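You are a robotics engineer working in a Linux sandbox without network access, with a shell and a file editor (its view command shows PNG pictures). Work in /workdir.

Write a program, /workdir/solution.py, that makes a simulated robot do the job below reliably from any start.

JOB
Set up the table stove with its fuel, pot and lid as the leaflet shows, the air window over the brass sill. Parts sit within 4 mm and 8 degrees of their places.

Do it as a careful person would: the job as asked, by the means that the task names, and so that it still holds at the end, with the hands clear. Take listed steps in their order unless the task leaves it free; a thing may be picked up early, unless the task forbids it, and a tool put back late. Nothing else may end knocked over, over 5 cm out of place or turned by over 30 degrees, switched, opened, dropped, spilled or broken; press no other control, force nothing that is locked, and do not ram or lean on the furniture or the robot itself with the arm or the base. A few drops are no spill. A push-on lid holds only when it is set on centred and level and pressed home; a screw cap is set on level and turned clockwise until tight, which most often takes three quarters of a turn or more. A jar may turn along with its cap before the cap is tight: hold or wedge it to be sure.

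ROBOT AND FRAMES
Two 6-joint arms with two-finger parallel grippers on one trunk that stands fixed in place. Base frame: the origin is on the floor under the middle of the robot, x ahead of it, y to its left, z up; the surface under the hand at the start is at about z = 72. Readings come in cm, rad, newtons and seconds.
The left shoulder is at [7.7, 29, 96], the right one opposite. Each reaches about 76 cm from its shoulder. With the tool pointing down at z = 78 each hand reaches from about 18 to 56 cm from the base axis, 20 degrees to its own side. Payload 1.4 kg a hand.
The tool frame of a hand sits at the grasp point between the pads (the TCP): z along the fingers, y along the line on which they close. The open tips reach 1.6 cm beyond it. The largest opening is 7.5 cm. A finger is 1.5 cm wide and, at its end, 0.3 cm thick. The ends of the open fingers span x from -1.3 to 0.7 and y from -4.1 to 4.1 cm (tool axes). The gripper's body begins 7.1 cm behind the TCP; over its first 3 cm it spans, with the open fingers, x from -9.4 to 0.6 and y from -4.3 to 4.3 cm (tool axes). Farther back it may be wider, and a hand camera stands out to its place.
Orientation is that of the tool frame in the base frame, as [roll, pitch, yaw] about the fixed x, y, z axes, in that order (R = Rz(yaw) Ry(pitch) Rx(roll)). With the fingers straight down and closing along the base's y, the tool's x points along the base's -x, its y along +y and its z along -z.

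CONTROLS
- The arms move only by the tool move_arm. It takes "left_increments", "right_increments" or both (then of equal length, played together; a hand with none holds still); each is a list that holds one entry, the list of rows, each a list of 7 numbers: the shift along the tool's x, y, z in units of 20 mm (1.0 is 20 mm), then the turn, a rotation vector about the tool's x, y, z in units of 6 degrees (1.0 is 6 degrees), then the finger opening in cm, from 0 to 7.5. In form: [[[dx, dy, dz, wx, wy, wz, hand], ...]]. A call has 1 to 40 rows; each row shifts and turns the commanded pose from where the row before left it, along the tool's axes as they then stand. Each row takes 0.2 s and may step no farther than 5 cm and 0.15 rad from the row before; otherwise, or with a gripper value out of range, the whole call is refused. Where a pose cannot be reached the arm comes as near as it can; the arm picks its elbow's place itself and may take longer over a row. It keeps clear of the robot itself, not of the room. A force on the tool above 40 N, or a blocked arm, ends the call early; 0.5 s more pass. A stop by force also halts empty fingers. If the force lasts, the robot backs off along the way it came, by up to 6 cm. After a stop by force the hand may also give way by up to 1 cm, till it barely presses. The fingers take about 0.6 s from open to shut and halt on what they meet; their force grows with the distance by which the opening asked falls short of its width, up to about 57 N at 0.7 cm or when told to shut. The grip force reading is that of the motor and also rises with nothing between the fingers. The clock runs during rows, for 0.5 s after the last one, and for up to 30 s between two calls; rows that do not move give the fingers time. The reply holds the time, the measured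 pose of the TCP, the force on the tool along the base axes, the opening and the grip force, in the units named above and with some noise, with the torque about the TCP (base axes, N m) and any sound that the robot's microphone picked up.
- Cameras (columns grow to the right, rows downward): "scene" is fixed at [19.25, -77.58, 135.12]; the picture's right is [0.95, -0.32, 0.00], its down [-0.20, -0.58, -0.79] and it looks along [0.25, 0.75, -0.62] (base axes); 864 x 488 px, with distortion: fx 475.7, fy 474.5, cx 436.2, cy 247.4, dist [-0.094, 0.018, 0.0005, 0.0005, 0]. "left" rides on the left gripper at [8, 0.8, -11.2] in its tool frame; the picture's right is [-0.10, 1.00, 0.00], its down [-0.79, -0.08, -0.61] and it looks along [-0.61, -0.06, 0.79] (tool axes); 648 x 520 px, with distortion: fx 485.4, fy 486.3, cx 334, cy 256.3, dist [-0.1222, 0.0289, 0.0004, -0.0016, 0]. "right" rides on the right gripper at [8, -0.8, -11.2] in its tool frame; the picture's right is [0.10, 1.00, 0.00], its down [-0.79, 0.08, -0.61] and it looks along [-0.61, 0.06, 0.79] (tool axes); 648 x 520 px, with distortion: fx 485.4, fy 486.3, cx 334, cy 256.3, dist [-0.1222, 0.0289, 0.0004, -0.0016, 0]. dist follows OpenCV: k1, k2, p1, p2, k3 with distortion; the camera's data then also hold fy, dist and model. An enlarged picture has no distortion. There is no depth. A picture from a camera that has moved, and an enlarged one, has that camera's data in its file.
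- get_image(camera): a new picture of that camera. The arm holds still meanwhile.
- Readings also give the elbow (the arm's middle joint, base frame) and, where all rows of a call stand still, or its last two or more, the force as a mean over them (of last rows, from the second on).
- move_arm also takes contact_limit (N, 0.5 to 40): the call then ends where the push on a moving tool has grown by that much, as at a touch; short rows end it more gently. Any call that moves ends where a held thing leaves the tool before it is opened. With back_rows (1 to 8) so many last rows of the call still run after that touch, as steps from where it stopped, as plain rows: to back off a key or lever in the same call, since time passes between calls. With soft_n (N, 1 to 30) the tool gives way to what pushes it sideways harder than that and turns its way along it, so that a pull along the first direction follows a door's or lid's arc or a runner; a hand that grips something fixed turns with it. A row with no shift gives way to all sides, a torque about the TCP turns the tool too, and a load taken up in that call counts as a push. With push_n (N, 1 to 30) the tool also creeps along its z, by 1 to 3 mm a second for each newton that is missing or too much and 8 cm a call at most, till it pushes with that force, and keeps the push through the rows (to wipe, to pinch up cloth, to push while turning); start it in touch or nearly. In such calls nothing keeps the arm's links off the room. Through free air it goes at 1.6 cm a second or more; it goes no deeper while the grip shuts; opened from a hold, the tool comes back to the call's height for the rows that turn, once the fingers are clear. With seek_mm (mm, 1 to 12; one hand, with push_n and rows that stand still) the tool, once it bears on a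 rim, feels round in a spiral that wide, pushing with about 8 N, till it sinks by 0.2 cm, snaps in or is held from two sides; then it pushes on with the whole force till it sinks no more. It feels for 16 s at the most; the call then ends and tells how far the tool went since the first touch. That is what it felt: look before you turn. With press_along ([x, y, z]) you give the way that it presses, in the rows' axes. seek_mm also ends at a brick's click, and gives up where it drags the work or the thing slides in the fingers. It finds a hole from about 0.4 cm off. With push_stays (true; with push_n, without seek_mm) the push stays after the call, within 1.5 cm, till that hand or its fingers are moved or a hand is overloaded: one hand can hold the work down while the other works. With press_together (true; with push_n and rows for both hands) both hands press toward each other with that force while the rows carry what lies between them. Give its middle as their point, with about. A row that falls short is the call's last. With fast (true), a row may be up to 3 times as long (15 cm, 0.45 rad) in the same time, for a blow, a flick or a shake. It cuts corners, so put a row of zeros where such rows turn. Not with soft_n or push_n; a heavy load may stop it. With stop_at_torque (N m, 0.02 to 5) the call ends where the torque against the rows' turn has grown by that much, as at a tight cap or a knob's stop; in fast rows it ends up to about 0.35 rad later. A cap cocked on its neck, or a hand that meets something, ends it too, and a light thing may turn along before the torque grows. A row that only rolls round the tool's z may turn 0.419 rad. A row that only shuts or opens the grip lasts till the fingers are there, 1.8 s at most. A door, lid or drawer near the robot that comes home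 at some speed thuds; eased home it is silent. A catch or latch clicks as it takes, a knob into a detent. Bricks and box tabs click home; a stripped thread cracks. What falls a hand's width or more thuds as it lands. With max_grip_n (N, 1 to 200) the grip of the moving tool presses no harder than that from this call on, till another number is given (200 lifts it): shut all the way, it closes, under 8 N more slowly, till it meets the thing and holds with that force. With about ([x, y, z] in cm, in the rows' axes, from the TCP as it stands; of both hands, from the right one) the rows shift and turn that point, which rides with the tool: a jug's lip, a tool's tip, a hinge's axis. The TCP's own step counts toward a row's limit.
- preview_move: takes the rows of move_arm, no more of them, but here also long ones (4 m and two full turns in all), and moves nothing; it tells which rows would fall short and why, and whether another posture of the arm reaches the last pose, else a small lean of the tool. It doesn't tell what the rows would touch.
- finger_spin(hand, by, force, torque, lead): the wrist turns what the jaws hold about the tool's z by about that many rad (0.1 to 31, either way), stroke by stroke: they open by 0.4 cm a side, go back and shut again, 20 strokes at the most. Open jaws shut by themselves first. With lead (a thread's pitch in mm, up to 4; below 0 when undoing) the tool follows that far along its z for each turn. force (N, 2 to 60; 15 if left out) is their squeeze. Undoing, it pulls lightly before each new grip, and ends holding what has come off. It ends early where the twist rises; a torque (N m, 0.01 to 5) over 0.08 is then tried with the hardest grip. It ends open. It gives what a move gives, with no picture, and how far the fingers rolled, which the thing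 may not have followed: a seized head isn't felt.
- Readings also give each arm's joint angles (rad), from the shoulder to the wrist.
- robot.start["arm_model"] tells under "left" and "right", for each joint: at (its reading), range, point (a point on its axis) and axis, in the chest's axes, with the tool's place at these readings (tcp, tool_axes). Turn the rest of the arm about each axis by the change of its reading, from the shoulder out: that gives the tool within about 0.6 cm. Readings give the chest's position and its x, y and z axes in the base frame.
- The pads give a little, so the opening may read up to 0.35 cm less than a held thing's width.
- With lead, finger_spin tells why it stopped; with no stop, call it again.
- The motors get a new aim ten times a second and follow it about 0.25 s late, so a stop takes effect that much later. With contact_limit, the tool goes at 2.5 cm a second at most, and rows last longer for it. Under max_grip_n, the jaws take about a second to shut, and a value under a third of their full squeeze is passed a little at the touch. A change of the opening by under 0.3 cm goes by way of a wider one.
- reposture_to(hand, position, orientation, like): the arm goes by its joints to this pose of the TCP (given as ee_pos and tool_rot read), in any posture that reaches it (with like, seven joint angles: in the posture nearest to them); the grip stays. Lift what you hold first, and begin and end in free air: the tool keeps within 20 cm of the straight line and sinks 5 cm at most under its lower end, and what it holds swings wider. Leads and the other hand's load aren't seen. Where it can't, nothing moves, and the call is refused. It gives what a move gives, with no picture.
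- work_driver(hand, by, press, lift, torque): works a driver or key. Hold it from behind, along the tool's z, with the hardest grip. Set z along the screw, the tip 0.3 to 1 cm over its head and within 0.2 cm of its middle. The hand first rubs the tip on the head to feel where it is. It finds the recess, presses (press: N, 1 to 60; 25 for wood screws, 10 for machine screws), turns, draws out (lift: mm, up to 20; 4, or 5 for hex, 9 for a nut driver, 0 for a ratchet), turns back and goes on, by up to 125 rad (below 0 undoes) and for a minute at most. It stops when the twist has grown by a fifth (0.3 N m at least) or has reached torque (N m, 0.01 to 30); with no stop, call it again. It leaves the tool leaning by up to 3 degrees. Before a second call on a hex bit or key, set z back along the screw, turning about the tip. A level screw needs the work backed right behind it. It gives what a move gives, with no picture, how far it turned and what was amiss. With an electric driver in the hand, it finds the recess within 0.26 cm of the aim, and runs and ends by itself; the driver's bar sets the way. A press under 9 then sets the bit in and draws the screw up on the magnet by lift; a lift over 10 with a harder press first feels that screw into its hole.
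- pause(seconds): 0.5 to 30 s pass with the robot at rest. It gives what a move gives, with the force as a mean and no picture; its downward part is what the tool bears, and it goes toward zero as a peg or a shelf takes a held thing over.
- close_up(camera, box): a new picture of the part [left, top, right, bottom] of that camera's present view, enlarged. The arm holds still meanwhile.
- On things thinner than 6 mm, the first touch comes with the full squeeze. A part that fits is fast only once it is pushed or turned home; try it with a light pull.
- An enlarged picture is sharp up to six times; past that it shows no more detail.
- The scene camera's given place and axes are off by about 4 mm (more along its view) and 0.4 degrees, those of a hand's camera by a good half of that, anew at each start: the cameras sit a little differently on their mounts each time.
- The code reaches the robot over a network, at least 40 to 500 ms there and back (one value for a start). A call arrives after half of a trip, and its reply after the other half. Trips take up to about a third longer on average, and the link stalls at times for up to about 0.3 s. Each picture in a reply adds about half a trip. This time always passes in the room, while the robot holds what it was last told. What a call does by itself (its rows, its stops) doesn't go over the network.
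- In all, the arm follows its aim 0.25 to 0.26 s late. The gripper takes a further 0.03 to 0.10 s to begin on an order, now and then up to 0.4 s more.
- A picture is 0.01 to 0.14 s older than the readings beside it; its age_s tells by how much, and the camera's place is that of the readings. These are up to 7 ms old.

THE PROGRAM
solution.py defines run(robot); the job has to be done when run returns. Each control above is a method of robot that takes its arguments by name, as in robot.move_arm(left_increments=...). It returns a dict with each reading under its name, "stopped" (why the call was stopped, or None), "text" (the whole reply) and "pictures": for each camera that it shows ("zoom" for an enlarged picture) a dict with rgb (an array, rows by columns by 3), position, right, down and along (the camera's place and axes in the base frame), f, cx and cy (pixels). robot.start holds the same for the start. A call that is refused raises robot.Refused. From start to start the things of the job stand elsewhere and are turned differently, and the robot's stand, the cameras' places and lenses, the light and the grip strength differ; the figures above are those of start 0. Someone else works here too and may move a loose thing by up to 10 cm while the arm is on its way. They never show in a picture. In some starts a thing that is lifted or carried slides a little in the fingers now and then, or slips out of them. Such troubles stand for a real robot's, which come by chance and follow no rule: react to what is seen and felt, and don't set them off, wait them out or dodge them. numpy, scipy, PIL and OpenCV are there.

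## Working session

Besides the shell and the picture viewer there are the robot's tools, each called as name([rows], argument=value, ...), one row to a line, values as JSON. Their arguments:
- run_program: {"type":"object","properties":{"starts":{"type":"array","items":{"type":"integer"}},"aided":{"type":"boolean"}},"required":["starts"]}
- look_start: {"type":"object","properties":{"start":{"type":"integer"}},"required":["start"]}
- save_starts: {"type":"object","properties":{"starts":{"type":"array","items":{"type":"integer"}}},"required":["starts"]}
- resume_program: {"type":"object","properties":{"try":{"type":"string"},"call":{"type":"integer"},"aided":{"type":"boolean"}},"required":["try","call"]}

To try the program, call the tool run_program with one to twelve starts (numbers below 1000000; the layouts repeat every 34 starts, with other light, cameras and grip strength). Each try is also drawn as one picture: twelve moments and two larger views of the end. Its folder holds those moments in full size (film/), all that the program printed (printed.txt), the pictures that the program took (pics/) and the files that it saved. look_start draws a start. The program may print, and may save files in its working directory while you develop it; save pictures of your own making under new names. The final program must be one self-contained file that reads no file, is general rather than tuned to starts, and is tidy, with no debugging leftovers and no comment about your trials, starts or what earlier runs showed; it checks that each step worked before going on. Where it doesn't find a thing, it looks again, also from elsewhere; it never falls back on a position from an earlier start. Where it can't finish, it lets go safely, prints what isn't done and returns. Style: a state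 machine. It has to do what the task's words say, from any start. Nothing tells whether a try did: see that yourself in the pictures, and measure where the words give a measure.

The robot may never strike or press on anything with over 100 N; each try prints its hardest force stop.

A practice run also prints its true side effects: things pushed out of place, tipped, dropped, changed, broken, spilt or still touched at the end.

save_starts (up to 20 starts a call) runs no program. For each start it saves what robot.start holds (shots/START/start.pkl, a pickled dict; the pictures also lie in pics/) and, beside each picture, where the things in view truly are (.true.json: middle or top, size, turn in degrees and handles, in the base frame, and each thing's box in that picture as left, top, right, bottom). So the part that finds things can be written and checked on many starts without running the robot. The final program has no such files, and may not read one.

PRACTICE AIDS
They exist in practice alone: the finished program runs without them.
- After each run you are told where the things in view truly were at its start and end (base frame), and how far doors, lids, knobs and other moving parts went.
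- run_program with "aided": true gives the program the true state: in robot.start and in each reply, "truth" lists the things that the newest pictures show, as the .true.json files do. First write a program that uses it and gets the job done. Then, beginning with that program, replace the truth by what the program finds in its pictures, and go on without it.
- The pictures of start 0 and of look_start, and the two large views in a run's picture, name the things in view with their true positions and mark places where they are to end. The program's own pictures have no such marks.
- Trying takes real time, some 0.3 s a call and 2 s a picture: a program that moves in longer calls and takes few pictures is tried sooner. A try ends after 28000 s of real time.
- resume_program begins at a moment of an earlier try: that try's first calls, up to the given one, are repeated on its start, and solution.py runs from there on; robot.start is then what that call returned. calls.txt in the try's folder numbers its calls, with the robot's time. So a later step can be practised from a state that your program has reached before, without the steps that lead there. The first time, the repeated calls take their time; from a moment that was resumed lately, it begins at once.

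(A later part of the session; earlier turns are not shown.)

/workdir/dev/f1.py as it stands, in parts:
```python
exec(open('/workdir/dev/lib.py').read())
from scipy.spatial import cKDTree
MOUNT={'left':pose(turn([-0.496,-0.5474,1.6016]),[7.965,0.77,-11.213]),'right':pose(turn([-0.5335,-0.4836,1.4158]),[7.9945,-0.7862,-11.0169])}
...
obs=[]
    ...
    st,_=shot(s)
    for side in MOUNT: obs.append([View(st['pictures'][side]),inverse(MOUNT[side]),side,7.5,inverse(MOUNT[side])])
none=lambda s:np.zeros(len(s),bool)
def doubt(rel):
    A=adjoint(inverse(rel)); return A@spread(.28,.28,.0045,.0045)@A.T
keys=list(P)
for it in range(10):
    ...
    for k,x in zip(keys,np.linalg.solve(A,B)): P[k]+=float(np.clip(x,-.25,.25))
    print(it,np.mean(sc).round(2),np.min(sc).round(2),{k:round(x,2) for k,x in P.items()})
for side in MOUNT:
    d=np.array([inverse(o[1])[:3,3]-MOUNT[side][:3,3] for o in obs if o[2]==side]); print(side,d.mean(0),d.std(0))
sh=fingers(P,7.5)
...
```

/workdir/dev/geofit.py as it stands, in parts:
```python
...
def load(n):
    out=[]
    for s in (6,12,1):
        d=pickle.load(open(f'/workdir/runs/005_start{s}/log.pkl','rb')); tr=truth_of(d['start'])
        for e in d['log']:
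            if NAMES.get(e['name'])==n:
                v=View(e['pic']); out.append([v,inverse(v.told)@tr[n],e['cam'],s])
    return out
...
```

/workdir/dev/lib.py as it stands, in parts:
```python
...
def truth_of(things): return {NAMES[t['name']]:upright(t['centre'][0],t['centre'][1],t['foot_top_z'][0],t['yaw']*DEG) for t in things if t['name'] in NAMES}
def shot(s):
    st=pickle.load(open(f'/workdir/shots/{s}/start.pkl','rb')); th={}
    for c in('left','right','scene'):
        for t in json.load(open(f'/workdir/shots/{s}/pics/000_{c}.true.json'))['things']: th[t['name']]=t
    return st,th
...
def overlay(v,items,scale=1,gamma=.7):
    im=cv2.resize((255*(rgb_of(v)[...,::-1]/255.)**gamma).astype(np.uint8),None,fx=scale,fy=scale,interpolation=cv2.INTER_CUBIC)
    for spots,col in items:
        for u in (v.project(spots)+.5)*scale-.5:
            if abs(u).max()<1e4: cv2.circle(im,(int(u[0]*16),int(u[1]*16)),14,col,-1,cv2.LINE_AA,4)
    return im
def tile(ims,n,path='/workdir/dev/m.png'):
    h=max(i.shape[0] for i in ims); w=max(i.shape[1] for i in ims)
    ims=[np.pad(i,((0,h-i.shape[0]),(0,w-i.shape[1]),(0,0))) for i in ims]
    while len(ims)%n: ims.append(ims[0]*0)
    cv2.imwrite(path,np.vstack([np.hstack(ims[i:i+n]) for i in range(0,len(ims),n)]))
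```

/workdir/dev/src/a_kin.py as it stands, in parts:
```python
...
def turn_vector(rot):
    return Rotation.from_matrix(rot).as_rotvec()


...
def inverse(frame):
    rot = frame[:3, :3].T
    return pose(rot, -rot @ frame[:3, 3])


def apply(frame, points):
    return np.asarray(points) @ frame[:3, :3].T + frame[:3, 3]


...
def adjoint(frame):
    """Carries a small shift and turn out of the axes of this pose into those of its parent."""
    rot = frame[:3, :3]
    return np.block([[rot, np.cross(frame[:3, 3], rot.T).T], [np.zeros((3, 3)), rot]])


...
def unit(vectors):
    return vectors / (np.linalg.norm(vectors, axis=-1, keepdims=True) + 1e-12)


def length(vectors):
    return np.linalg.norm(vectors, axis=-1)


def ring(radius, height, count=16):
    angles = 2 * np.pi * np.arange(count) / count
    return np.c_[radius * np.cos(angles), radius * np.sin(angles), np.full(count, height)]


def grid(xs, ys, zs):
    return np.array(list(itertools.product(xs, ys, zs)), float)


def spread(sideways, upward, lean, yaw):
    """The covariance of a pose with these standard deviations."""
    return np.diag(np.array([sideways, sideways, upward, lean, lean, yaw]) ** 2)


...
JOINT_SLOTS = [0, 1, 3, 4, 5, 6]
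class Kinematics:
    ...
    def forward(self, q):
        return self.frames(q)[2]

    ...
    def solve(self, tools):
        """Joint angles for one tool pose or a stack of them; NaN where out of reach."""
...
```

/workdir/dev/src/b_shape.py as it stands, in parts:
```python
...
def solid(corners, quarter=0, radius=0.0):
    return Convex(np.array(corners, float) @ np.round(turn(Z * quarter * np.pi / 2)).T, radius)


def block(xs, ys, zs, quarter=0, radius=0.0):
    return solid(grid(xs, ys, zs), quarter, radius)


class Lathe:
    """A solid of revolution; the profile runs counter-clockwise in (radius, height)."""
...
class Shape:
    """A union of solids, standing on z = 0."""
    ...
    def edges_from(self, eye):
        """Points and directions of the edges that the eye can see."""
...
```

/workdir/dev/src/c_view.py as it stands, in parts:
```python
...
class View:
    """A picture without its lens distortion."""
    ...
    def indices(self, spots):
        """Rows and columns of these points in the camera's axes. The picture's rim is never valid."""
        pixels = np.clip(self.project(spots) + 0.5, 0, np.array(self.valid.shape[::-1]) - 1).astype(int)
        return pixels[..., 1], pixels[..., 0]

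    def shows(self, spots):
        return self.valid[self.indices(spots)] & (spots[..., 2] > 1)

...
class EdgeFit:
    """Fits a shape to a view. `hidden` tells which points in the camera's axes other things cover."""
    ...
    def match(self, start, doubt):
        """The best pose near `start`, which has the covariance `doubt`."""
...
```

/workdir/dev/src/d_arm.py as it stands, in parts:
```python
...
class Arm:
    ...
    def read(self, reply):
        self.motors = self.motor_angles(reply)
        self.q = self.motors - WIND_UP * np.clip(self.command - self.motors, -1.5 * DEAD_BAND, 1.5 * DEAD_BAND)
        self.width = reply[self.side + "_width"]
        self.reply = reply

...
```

View /workdir/dev/m.png

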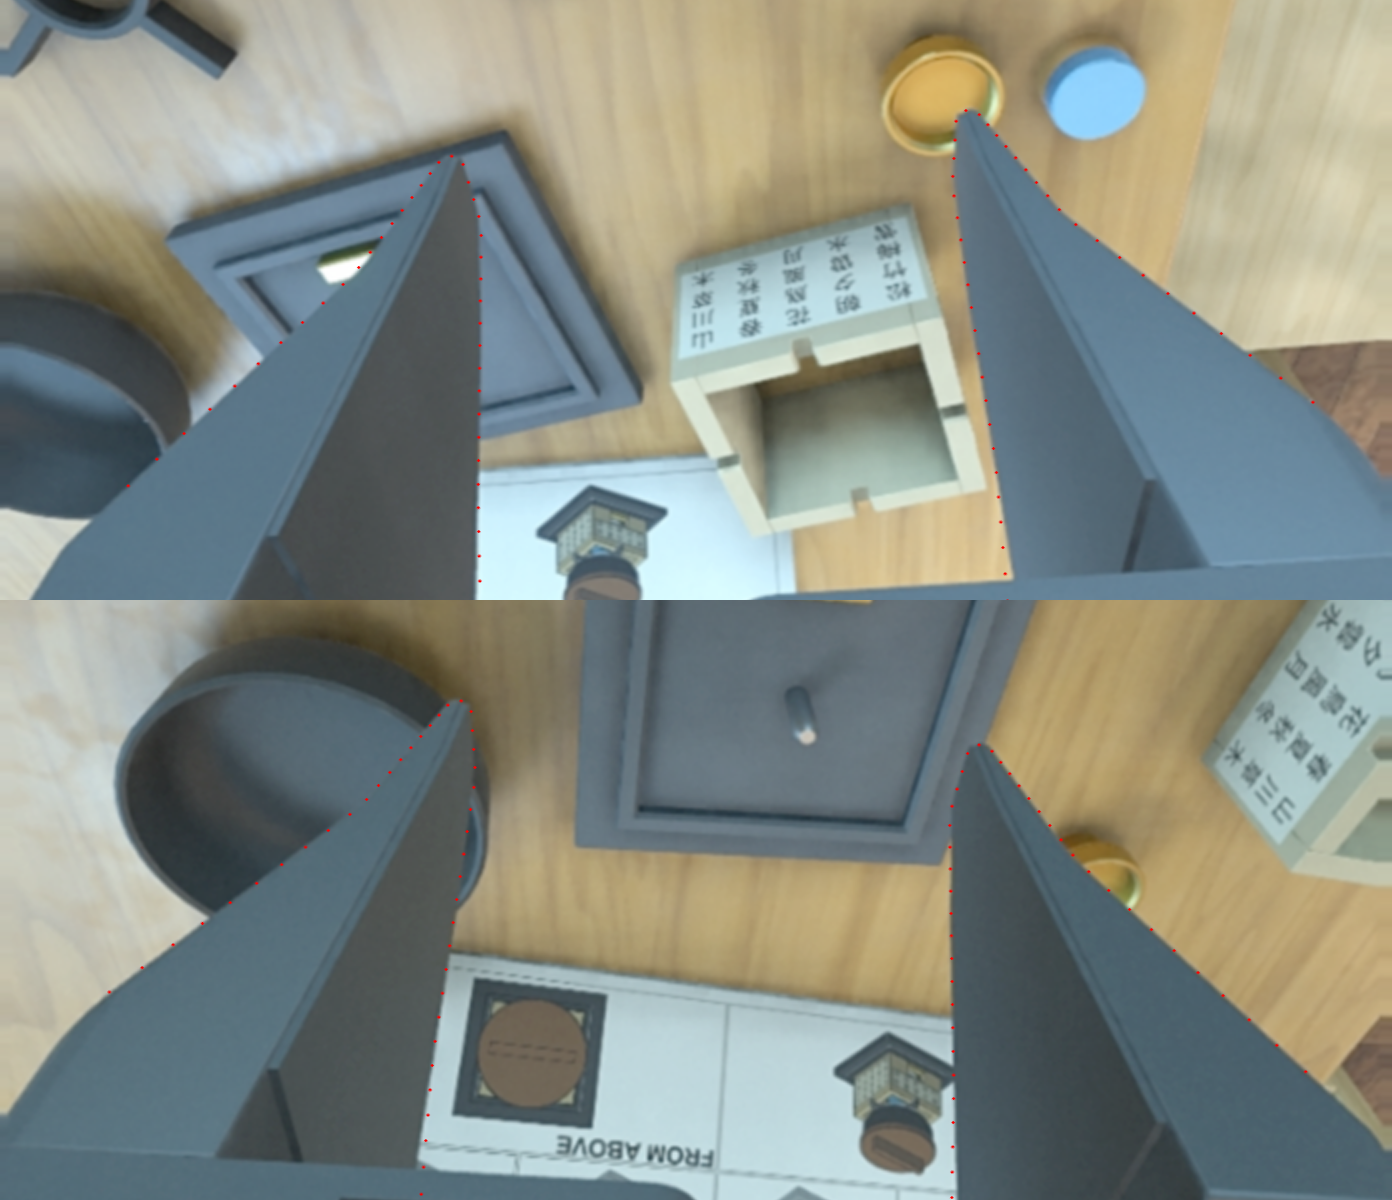

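```bash
cd /workdir; python3 - <<'E'
s=open('dev/f1.py').read()
s=s.replace("""    for side in MOUNT: obs.append([View(st['pictures'][side]),inverse(MOUNT[side]),side,7.5,inverse(MOUNT[side])])""",
"""    for side in MOUNT:
        v=View(st['pictures'][side]); k=Kinematics(st['arm_model'][side],st['chest position']); M=inverse(k.forward(np.array(st[side+'_joint angles'])[JOINT_SLOTS]))@v.told
        if s<6: print(s,side,M[:3,3],turn_vector(M[:3,:3]).round(3),v.f,st[side+'_width'])
        obs.append([v,inverse(M),side,7.5,inverse(M)])""")
s=s.replace("keys=list(P)","P.update(n0=.63,f0=-.7,o0=.26,z1=-1.5,n1=.7,f1=-2.8,i1=0,o1=.7,n2=.7,f2=-6,i2=0,o2=2.3); keys=[k for k in P if k not in('n1','n2','i0','i1','i2')]")
s=s.replace("-MOUNT[side][:3,3] for o","-inverse(o[4])[:3,3] for o").replace("    print(it,","    if it>7: print(it,")
open('dev/f1.py','w').write(s)
E
ONLY=0abc python3 dev/f1.py
```

```text
0 left [  8.03   0.75 -11.19] [-0.5  -0.55  1.6 ] 485.4 7.5
0 right [  7.96  -0.85 -11.02] [-0.54 -0.48  1.42] 485.4 7.5
1 left [  7.98   0.74 -11.23] [-0.5  -0.55  1.6 ] 485.4 7.49
1 right [  7.91  -0.8  -11.06] [-0.53 -0.48  1.41] 485.4 7.49
2 left [  7.9    0.79 -11.2 ] [-0.5  -0.55  1.6 ] 485.4 7.49
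2 right [  8.    -0.79 -11.07] [-0.53 -0.48  1.42] 485.4 7.49
3 left [  7.98   0.68 -11.24] [-0.49 -0.55  1.6 ] 485.4 7.5
3 right [  7.92  -0.8  -10.98] [-0.53 -0.48  1.42] 485.4 7.5
4 left [  7.97   0.67 -11.18] [-0.5  -0.55  1.6 ] 485.4 7.5
4 right [  7.9   -0.8  -11.01] [-0.54 -0.48  1.42] 485.4 7.5
5 left [  7.91   0.75 -11.27] [-0.5  -0.55  1.6 ] 485.4 7.5
5 right [  7.95  -0.78 -11.04] [-0.53 -0.48  1.42] 485.4 7.5
8 0.71 0.64 {'n0': 0.44, 'f0': -0.81, 'i0': 0.0, 'o0': 0.27, 'z1': -1.44, 'n1': 0.7, 'f1': -2.97, 'i1': 0, 'o1': 0.6, 'n2': 0.7, 'f2': -5.38, 'i2': 0, 'o2': 2.17}
9 0.71 0.65 {'n0': 0.44, 'f0': -0.81, 'i0': 0.0, 'o0': 0.27, 'z1': -1.44, 'n1': 0.7, 'f1': -2.97, 'i1': 0, 'o1': 0.6, 'n2': 0.7, 'f2': -5.37, 'i2': 0, 'o2': 2.17}
left [-0.16  0.05  0.15] [0.18 0.18 0.2 ]
right [-0.12  0.02 -0.15] [0.21 0.12 0.21]
```

```bash
cd /workdir; cat > dev/f2.py <<'E'
exec(open('/workdir/dev/lib.py').read())
ims=[]
def leaf(yt): return Shape([solid([(x,y+t,z) for x in(-21,21) for y,z in((-9.65,0),(yt,26.5)) for t in(0,.3)])])
for s in (2,3,5,6,11,13,15):
    st,th=shot(s); v=View(st['pictures']['scene']); T=truth_of(th.values())['leaflet']; rel=inverse(v.told)@T
    A=adjoint(inverse(rel)); D=A@spread(.4,.5,.007,.007)@A.T
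    res=[(EdgeFit(v,leaf(y),lambda s:np.zeros(len(s),bool)).match(rel,D),y) for y in (4,5,6,7,8,9,9.4)]
    print(s,th['leaflet']['size'],[round(r.score,2) for r,y in res]); r,y=max(res,key=lambda r:r[0].score)
    ims.append(overlay(v,[(apply(r.pose,leaf(y).edges_from(inverse(r.pose)[:3,3])[0]),(0,0,255))]))
tile(ims[:6],2)
E
ONLY=0abc python3 dev/f2.py
```

```text
2 [42.0, 19.3, 26.5] [np.float64(0.55), np.float64(0.61), np.float64(0.52), np.float64(0.52), np.float64(0.47), np.float64(0.45), np.float64(0.44)]
3 [42.0, 19.3, 26.5] [np.float64(0.52), np.float64(0.57), np.float64(0.56), np.float64(0.46), np.float64(0.42), np.float64(0.31), np.float64(0.35)]
5 [42.0, 19.3, 26.5] [np.float64(0.59), np.float64(0.64), np.float64(0.61), np.float64(0.48), np.float64(0.47), np.float64(0.46), np.float64(0.46)]
6 [42.0, 19.3, 26.5] [np.float64(0.49), np.float64(0.58), np.float64(0.57), np.float64(0.48), np.float64(0.44), np.float64(0.39), np.float64(0.37)]
11 [42.0, 19.3, 26.5] [np.float64(0.51), np.float64(0.53), np.float64(0.48), np.float64(0.44), np.float64(0.42), np.float64(0.42), np.float64(0.43)]
13 [42.0, 19.3, 26.5] [np.float64(0.52), np.float64(0.65), np.float64(0.54), np.float64(0.52), np.float64(0.43), np.float64(0.42), np.float64(0.42)]
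15 [42.0, 19.3, 26.5] [np.float64(0.49), np.float64(0.61), np.float64(0.61), np.float64(0.56), np.float64(0.34), np.float64(0.36), np.float64(0.35)]
```

View /workdir/dev/m.png

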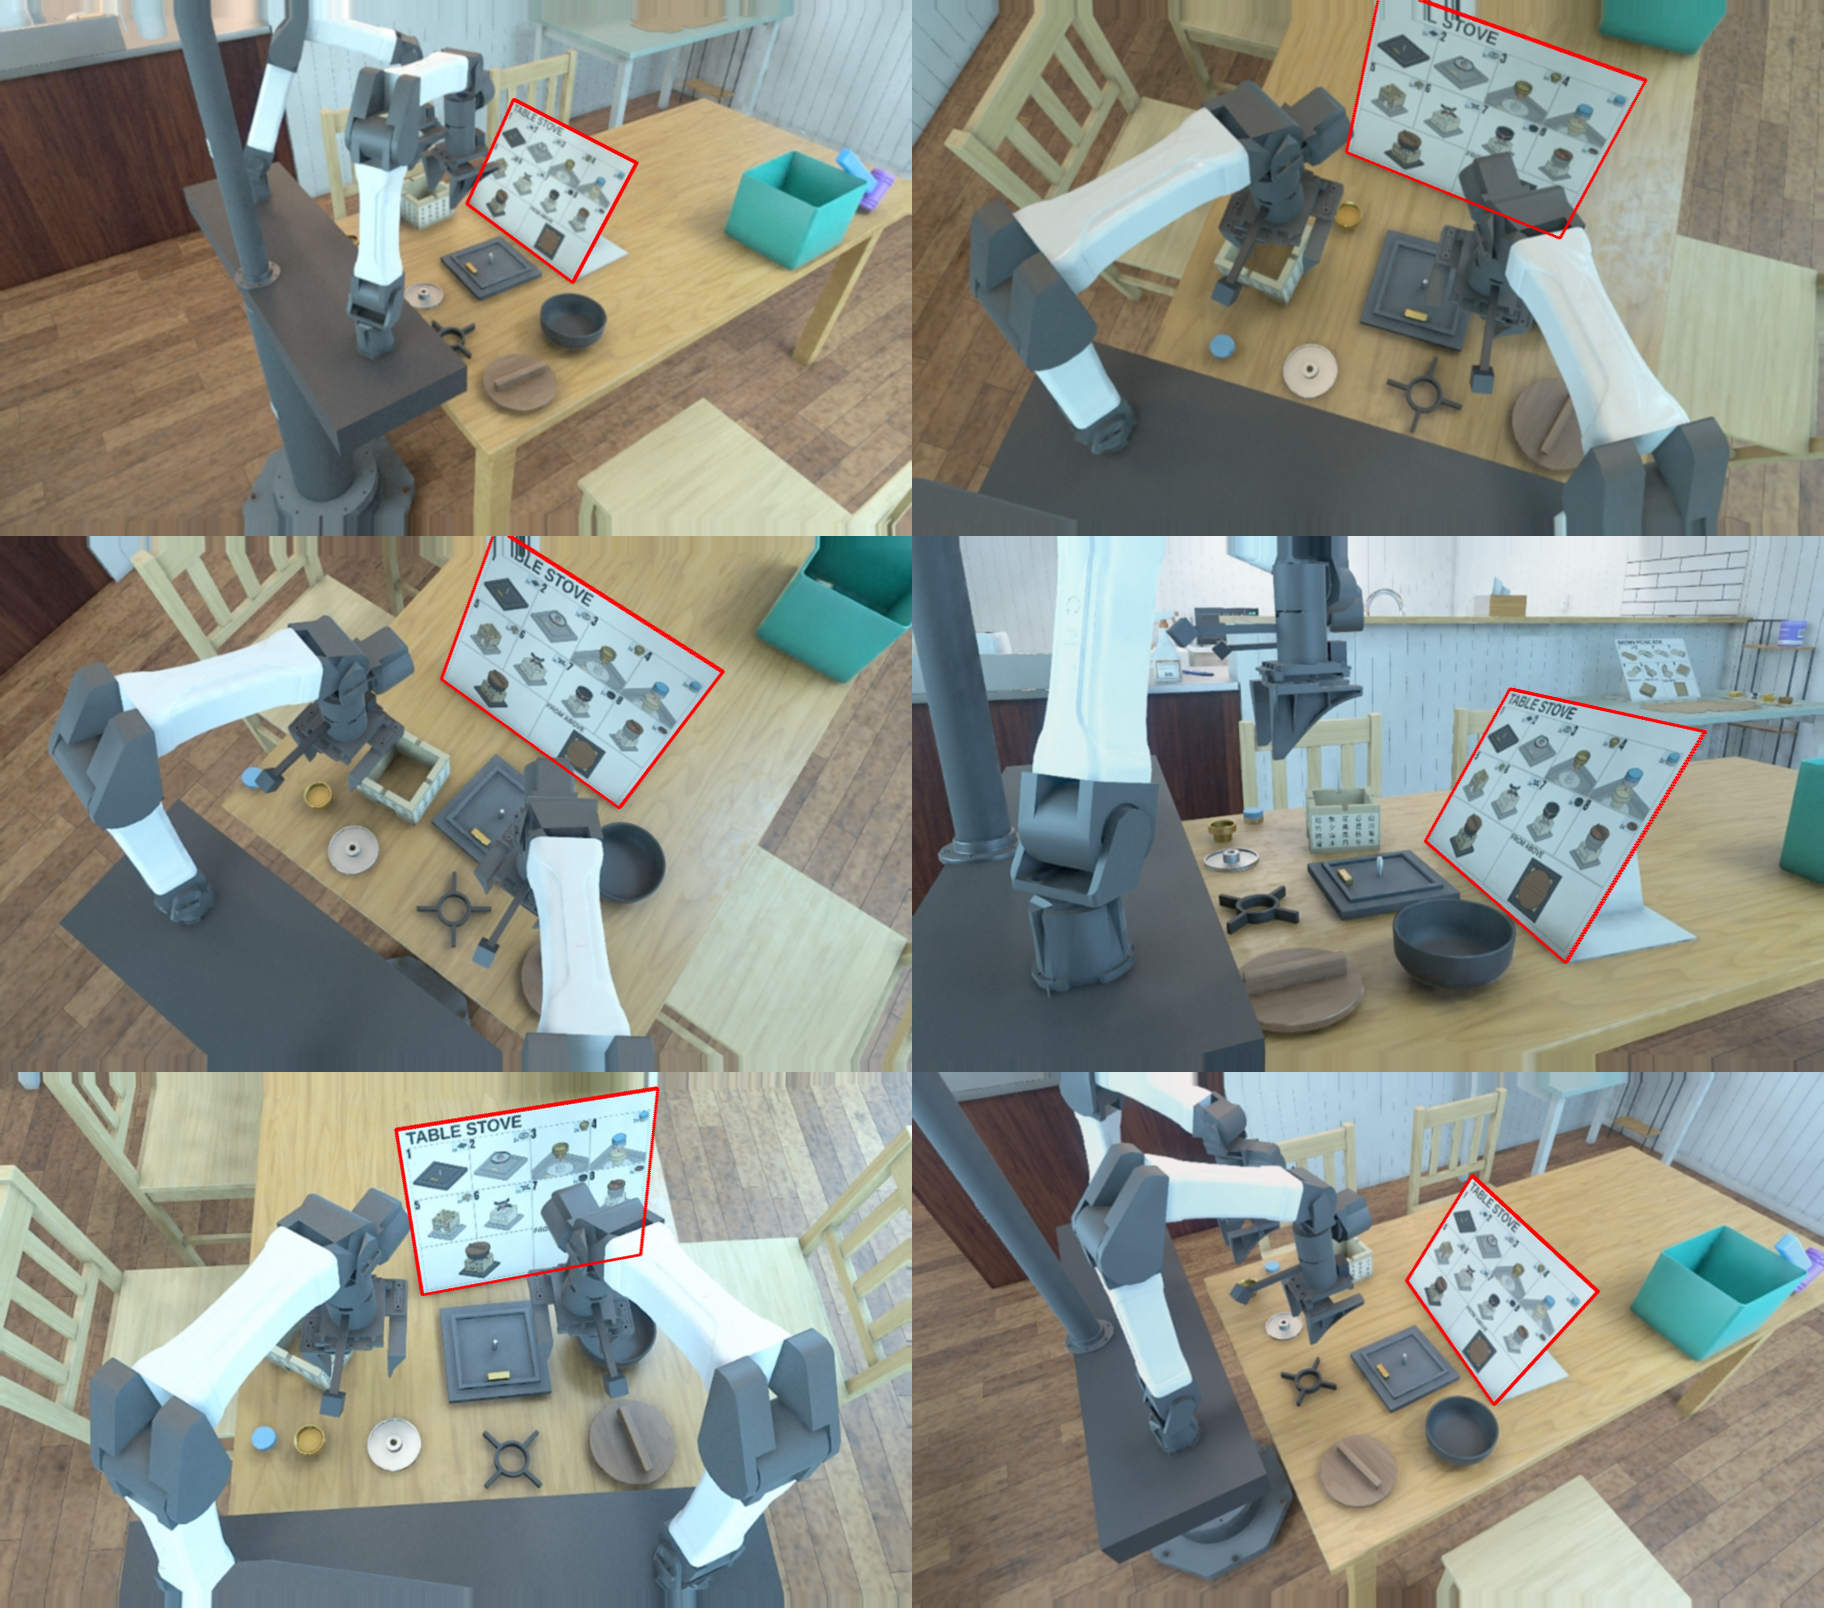

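```bash
cd /workdir; ONLY=0abc python3 - <<'E'
exec(open('/workdir/dev/lib.py').read())
def tri(obs):
    A=np.zeros((3,3));b=np.zeros(3)
    for s,u in obs:
        v=View(shot(s)[0]['pictures']['scene']); d=unit(v.told[:3,:3]@np.r_[(np.array(u)-v.centre)/v.f,1]); M=np.eye(3)-np.outer(d,d); A+=M; b+=M@v.told[:3,3]
    return np.linalg.solve(A,b)
print(tri([(2,(467,375)),(13,(347,430)),(11,(757,416))]), tri([(2,(338,433)),(13,(197,470))]), tri([(5,(183,264)),(11,(129,451)),(3,(118,344))]))
# table corners
for s,u in((2,(485,455)),(13,(425,495)),(5,(222,265)),(11,(232,443)),(13,(290,205))):
    v=View(shot(s)[0]['pictures']['scene']); d=unit(v.told[:3,:3]@np.r_[(np.array(u)-v.centre)/v.f,1]); print(s,v.told[:3,3]+d*(72-v.told[2,3])/d[2])
print(shot(0)[0]['arm_model']['left']['range'],shot(0)[0]['arm_model']['right']['range'],list(shot(0)[0].keys()))
E
```

```text
[ 15.22 -44.11  82.91] [ -7.63 -41.22  82.73] [15.28 42.82 88.99]
2 [ 13.75 -51.7   72.  ]
13 [ 21.13 -56.72  72.  ]
5 [20.69 45.55 72.  ]
11 [19.5  35.88 72.  ]
13 [19.92 25.71 72.  ]
[[-2.58309, 3.01942], [-1.53589, 2.05949], [0.0, 0.0], [0.03491, 3.05433], [-1.53589, 1.53589], [0.03491, 3.10669], [-2.05949, 2.05949]] [[-2.58309, 3.01942], [-1.53589, 2.05949], [0.0, 0.0], [0.03491, 3.05433], [-1.53589, 1.53589], [0.03491, 3.10669], [-2.05949, 2.05949]] ['stopped', 'text', 't', 'left_ee_pos', 'left_tool_rot', 'left_ft_force', 'left_torque', 'left_width', 'left_grasp_force', 'left_joint angles', 'left_elbow', 'right_ee_pos', 'right_tool_rot', 'right_ft_force', 'right_torque', 'right_width', 'right_grasp_force', 'right_joint angles', 'right_elbow', 'chest position', 'chest axes', 'pictures', 'arm_model']
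```

```bash
cd /workdir; cat > dev/src/e_parts.py <<'E'


# --------------------------------------------------------------------------------------
# The parts. Each stands on z = 0; the base's sill and the stove's window look along -y
# --------------------------------------------------------------------------------------

TABLE = 72.0


def base_shape():
    frame = [(6.1, 1.38), (6.97, 1.38), (6.97, 2.03), (6.28, 2.03), (6.1, 1.83)]
    return Shape([block((-8.8, 8.8), (-8.8, 8.8), (0, 1.38), radius=0.2),
                  *(solid([(side * out, out, z) for out, z in frame for side in (-1, 1)], k) for k in range(4)),
                  block((-1.8, 1.8), (-6.07, -4.84), (1.38, 2.6), radius=0.08),
                  Lathe([(0, 1.38), (0.48, 1.38), (0.48, 4.25), (0.28, 4.7), (0, 4.7)], smooth=(2,))])


def stove_shape():
    solids = [block((-6, -2.03), (-6, -4.8), (0, 3.05)), block((2.03, 4.8), (-6, -4.8), (0, 3.05))]
    for k in range(4):
        solids.append(block((-6, 4.8), (-6, -4.8), (0 if k else 3.05, 7.4), k))
        for end, side in ((-6, -1), (4.8, 1)):
            merlon = [(end, 7.4), (end, 8.2), (side * 0.58, 8.2), (side * 0.42, 8.04), (side * 0.42, 7.4)]
            solids.append(solid([(x, y, z) for x, z in merlon for y in (-6, -4.8)], k))
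    return Shape(solids)


SHAPES = {
    "base": base_shape(),
    "pan": Shape([Lathe([(0.55, 0), (4.4, 0), (4.4, 0.78), (4.15, 0.78), (4.15, 0.27), (1.3, 0.27), (1.3, 1.8),
                         (0.55, 1.8)])]),
    "cup": Shape([Lathe([(0, 0), (1.6, 0), (1.6, 1.76), (2.45, 1.76), (2.45, 3.1), (2.24, 3.1), (2.04, 2.9),
                         (2.04, 2.0), (0, 2.0)])]),
    "tablet": Shape([Lathe([(0, 0), (1.9, 0), (1.9, 1.3), (1.88, 2.3), (1.78, 2.4), (0, 2.4)], smooth=(3,))]),
    "stove": stove_shape(),
    "trivet": Shape([Lathe([(2.24, 0), (2.88, 0), (2.88, 1.6), (2.43, 1.6), (2.24, 1.4)]),
                     *(block((2.6, 6.3), (-0.36, 0.36), (0, 1.6), k, 0.1) for k in range(4))]),
    "pot": Shape([Lathe([(0, 0), (2.1, 0), (2.1, 0.5), (3.8, 0.5), (5.78, 1.27), (6.6, 2.68), (6.8, 5.7), (6.4, 5.7),
                         (6.25, 2.8), (5.5, 1.57), (3.8, 0.9), (0, 0.9)], smooth=(3, 4, 5, 8, 9, 10))]),
    "lid": Shape([Lathe([(0, 0), (6.2, 0), (6.2, 0.78), (7.1, 0.78), (7.1, 1.6), (0, 1.6)]),
                  block((-5.5, 5.5), (-0.7, 0.7), (1.6, 3.8), radius=0.08)]),
    "leaflet": Shape([solid([(x + thick, y, z) for x, z in ((0, 0), (15, 26.5)) for thick in (0, 0.3)
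                             for y in (-21, 21)])]),
}
E
cat > dev/c0.py <<'E'
exec(open('/workdir/dev/lib.py').read())
PATCH=dict(base=np.vstack([ring(3,1.4),ring(7.9,1.4)]),pan=np.vstack([ring(2.6,.4),ring(3.7,.5)]),cup=np.vstack([ring(1,2.6),ring(2,2.8)]),tablet=np.vstack([ring(.6,2.4),ring(1.3,2.3)]),
 stove=np.vstack([ring(5.5,7.8),ring(5.5,4)]),trivet=ring(2.55,1.2,32),pot=np.vstack([ring(3,4),ring(5.8,4.5)]),lid=np.vstack([ring(3,1.6),ring(6.2,1.5)]))
data={k:[] for k in list(PATCH)+['table','leaflet']}; none=lambda s:np.zeros(len(s),bool)
FE=np.array([[1/3,1/3,1/3],[-1,0,1],[-.5,1,-.5]]).T
def do(v,C,tr,D0,mask=None):
    G=grid(np.arange(24,62,1.5),np.arange(-38,30,1.5),[72]); sp=apply(inverse(C),G); ok=v.shows(sp)
    if mask is not None: ok&=~mask(sp)
    t=v.tone[v.indices(sp[ok])]
    if len(t)<30: return
    warm=t[(t[:,0]-t[:,2]>.25)&(t[:,0]>t[:,1])]; ref=np.median(warm,0); refs.append(ref)
    free=np.min([length(G[ok][:,:2]-T[:2,3])-SHAPES[n].radius for n,T in tr.items()],0)>5
    data['table'].append((t[free]-ref)@FE)
    for n,T in tr.items():
        if n=='leaflet': continue
        rel=inverse(C)@T; A=adjoint(inverse(rel)); r=EdgeFit(v,SHAPES[n],mask or none).match(rel,A@D0@A.T+spread(.03,.03,.002,.01))
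        sc.setdefault(n,[]).append((r.score,r.share))
        if r.score>.3 and r.share>.9: data[n].append((v.tone[v.indices(apply(r.pose,PATCH[n]))]-ref)@FE)
sc={}; refs=[]
for s in range(20):
    st,th=shot(s); v=View(st['pictures']['scene']); tr=truth_of(th.values()); do(v,v.told,tr,spread(.4,.5,.007,.007))
for s in (0,3,6):
    d=pickle.load(open(f'/workdir/runs/004_start{s}/log.pkl','rb')); R=pickle.load(open(f'/workdir/dev/cam{s}.pkl','rb')); tr=truth_of(d['start']['truth'])
    for e,r in list(zip(d['log'],R))[::3]:
        v=View(e['pic']); do(v,r['C'],tr,spread(.1,.1,.002,.002),lambda sp:sp[:,1]/sp[:,2]>-.13)
pickle.dump(data,open('/workdir/dev/col.pkl','wb'))
print(np.mean(refs,0),np.std(refs,0))
for n in data:
    if data[n]:
        a=np.vstack(data[n]); print(n.ljust(7),len(data[n]),np.percentile(a,15,0),np.median(a,0),np.percentile(a,85,0), np.percentile([x for x,h in sc.get(n,[(0,1)]) if h>.9],[10,50,90]))
E
ONLY=0abce python3 dev/c0.py
```

```text
[5.16 5.06 4.73] [0.1  0.1  0.12]
base    21 [-0.42  0.64 -0.09] [-0.26  0.7  -0.07] [-0.17  0.74 -0.05] [0.36 0.48 0.54]
pan     18 [ 0.2   0.33 -0.1 ] [ 0.33  0.38 -0.09] [ 0.48  0.48 -0.08] [0.23 0.51 0.56]
cup     21 [-0.53 -0.38  0.04] [-0.15 -0.24  0.08] [0.04 0.   0.12] [0.36 0.48 0.53]
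tablet  20 [ 0.02  0.79 -0.05] [0.24 1.03 0.  ] [0.33 1.14 0.03] [0.4  0.61 0.74]
stove   18 [-0.37  0.29 -0.05] [ 0.05  0.42 -0.01] [0.33 0.62 0.01] [0.33 0.51 0.6 ]
trivet  28 [-0.81  0.5  -0.09] [-0.6   0.58 -0.07] [-0.48  0.66 -0.05] [0.43 0.56 0.66]
pot     19 [-0.89  0.56 -0.09] [-0.69  0.68 -0.06] [-0.44  0.78 -0.04] [0.3  0.49 0.59]
lid     17 [-0.44  0.19 -0.1 ] [-0.19  0.27 -0.09] [-0.08  0.39 -0.07] [0.27 0.49 0.56]
table   74 [-0.29 -0.03 -0.07] [ 0.06  0.07 -0.02] [0.33 0.54 0.02] [0. 0. 0.]
```

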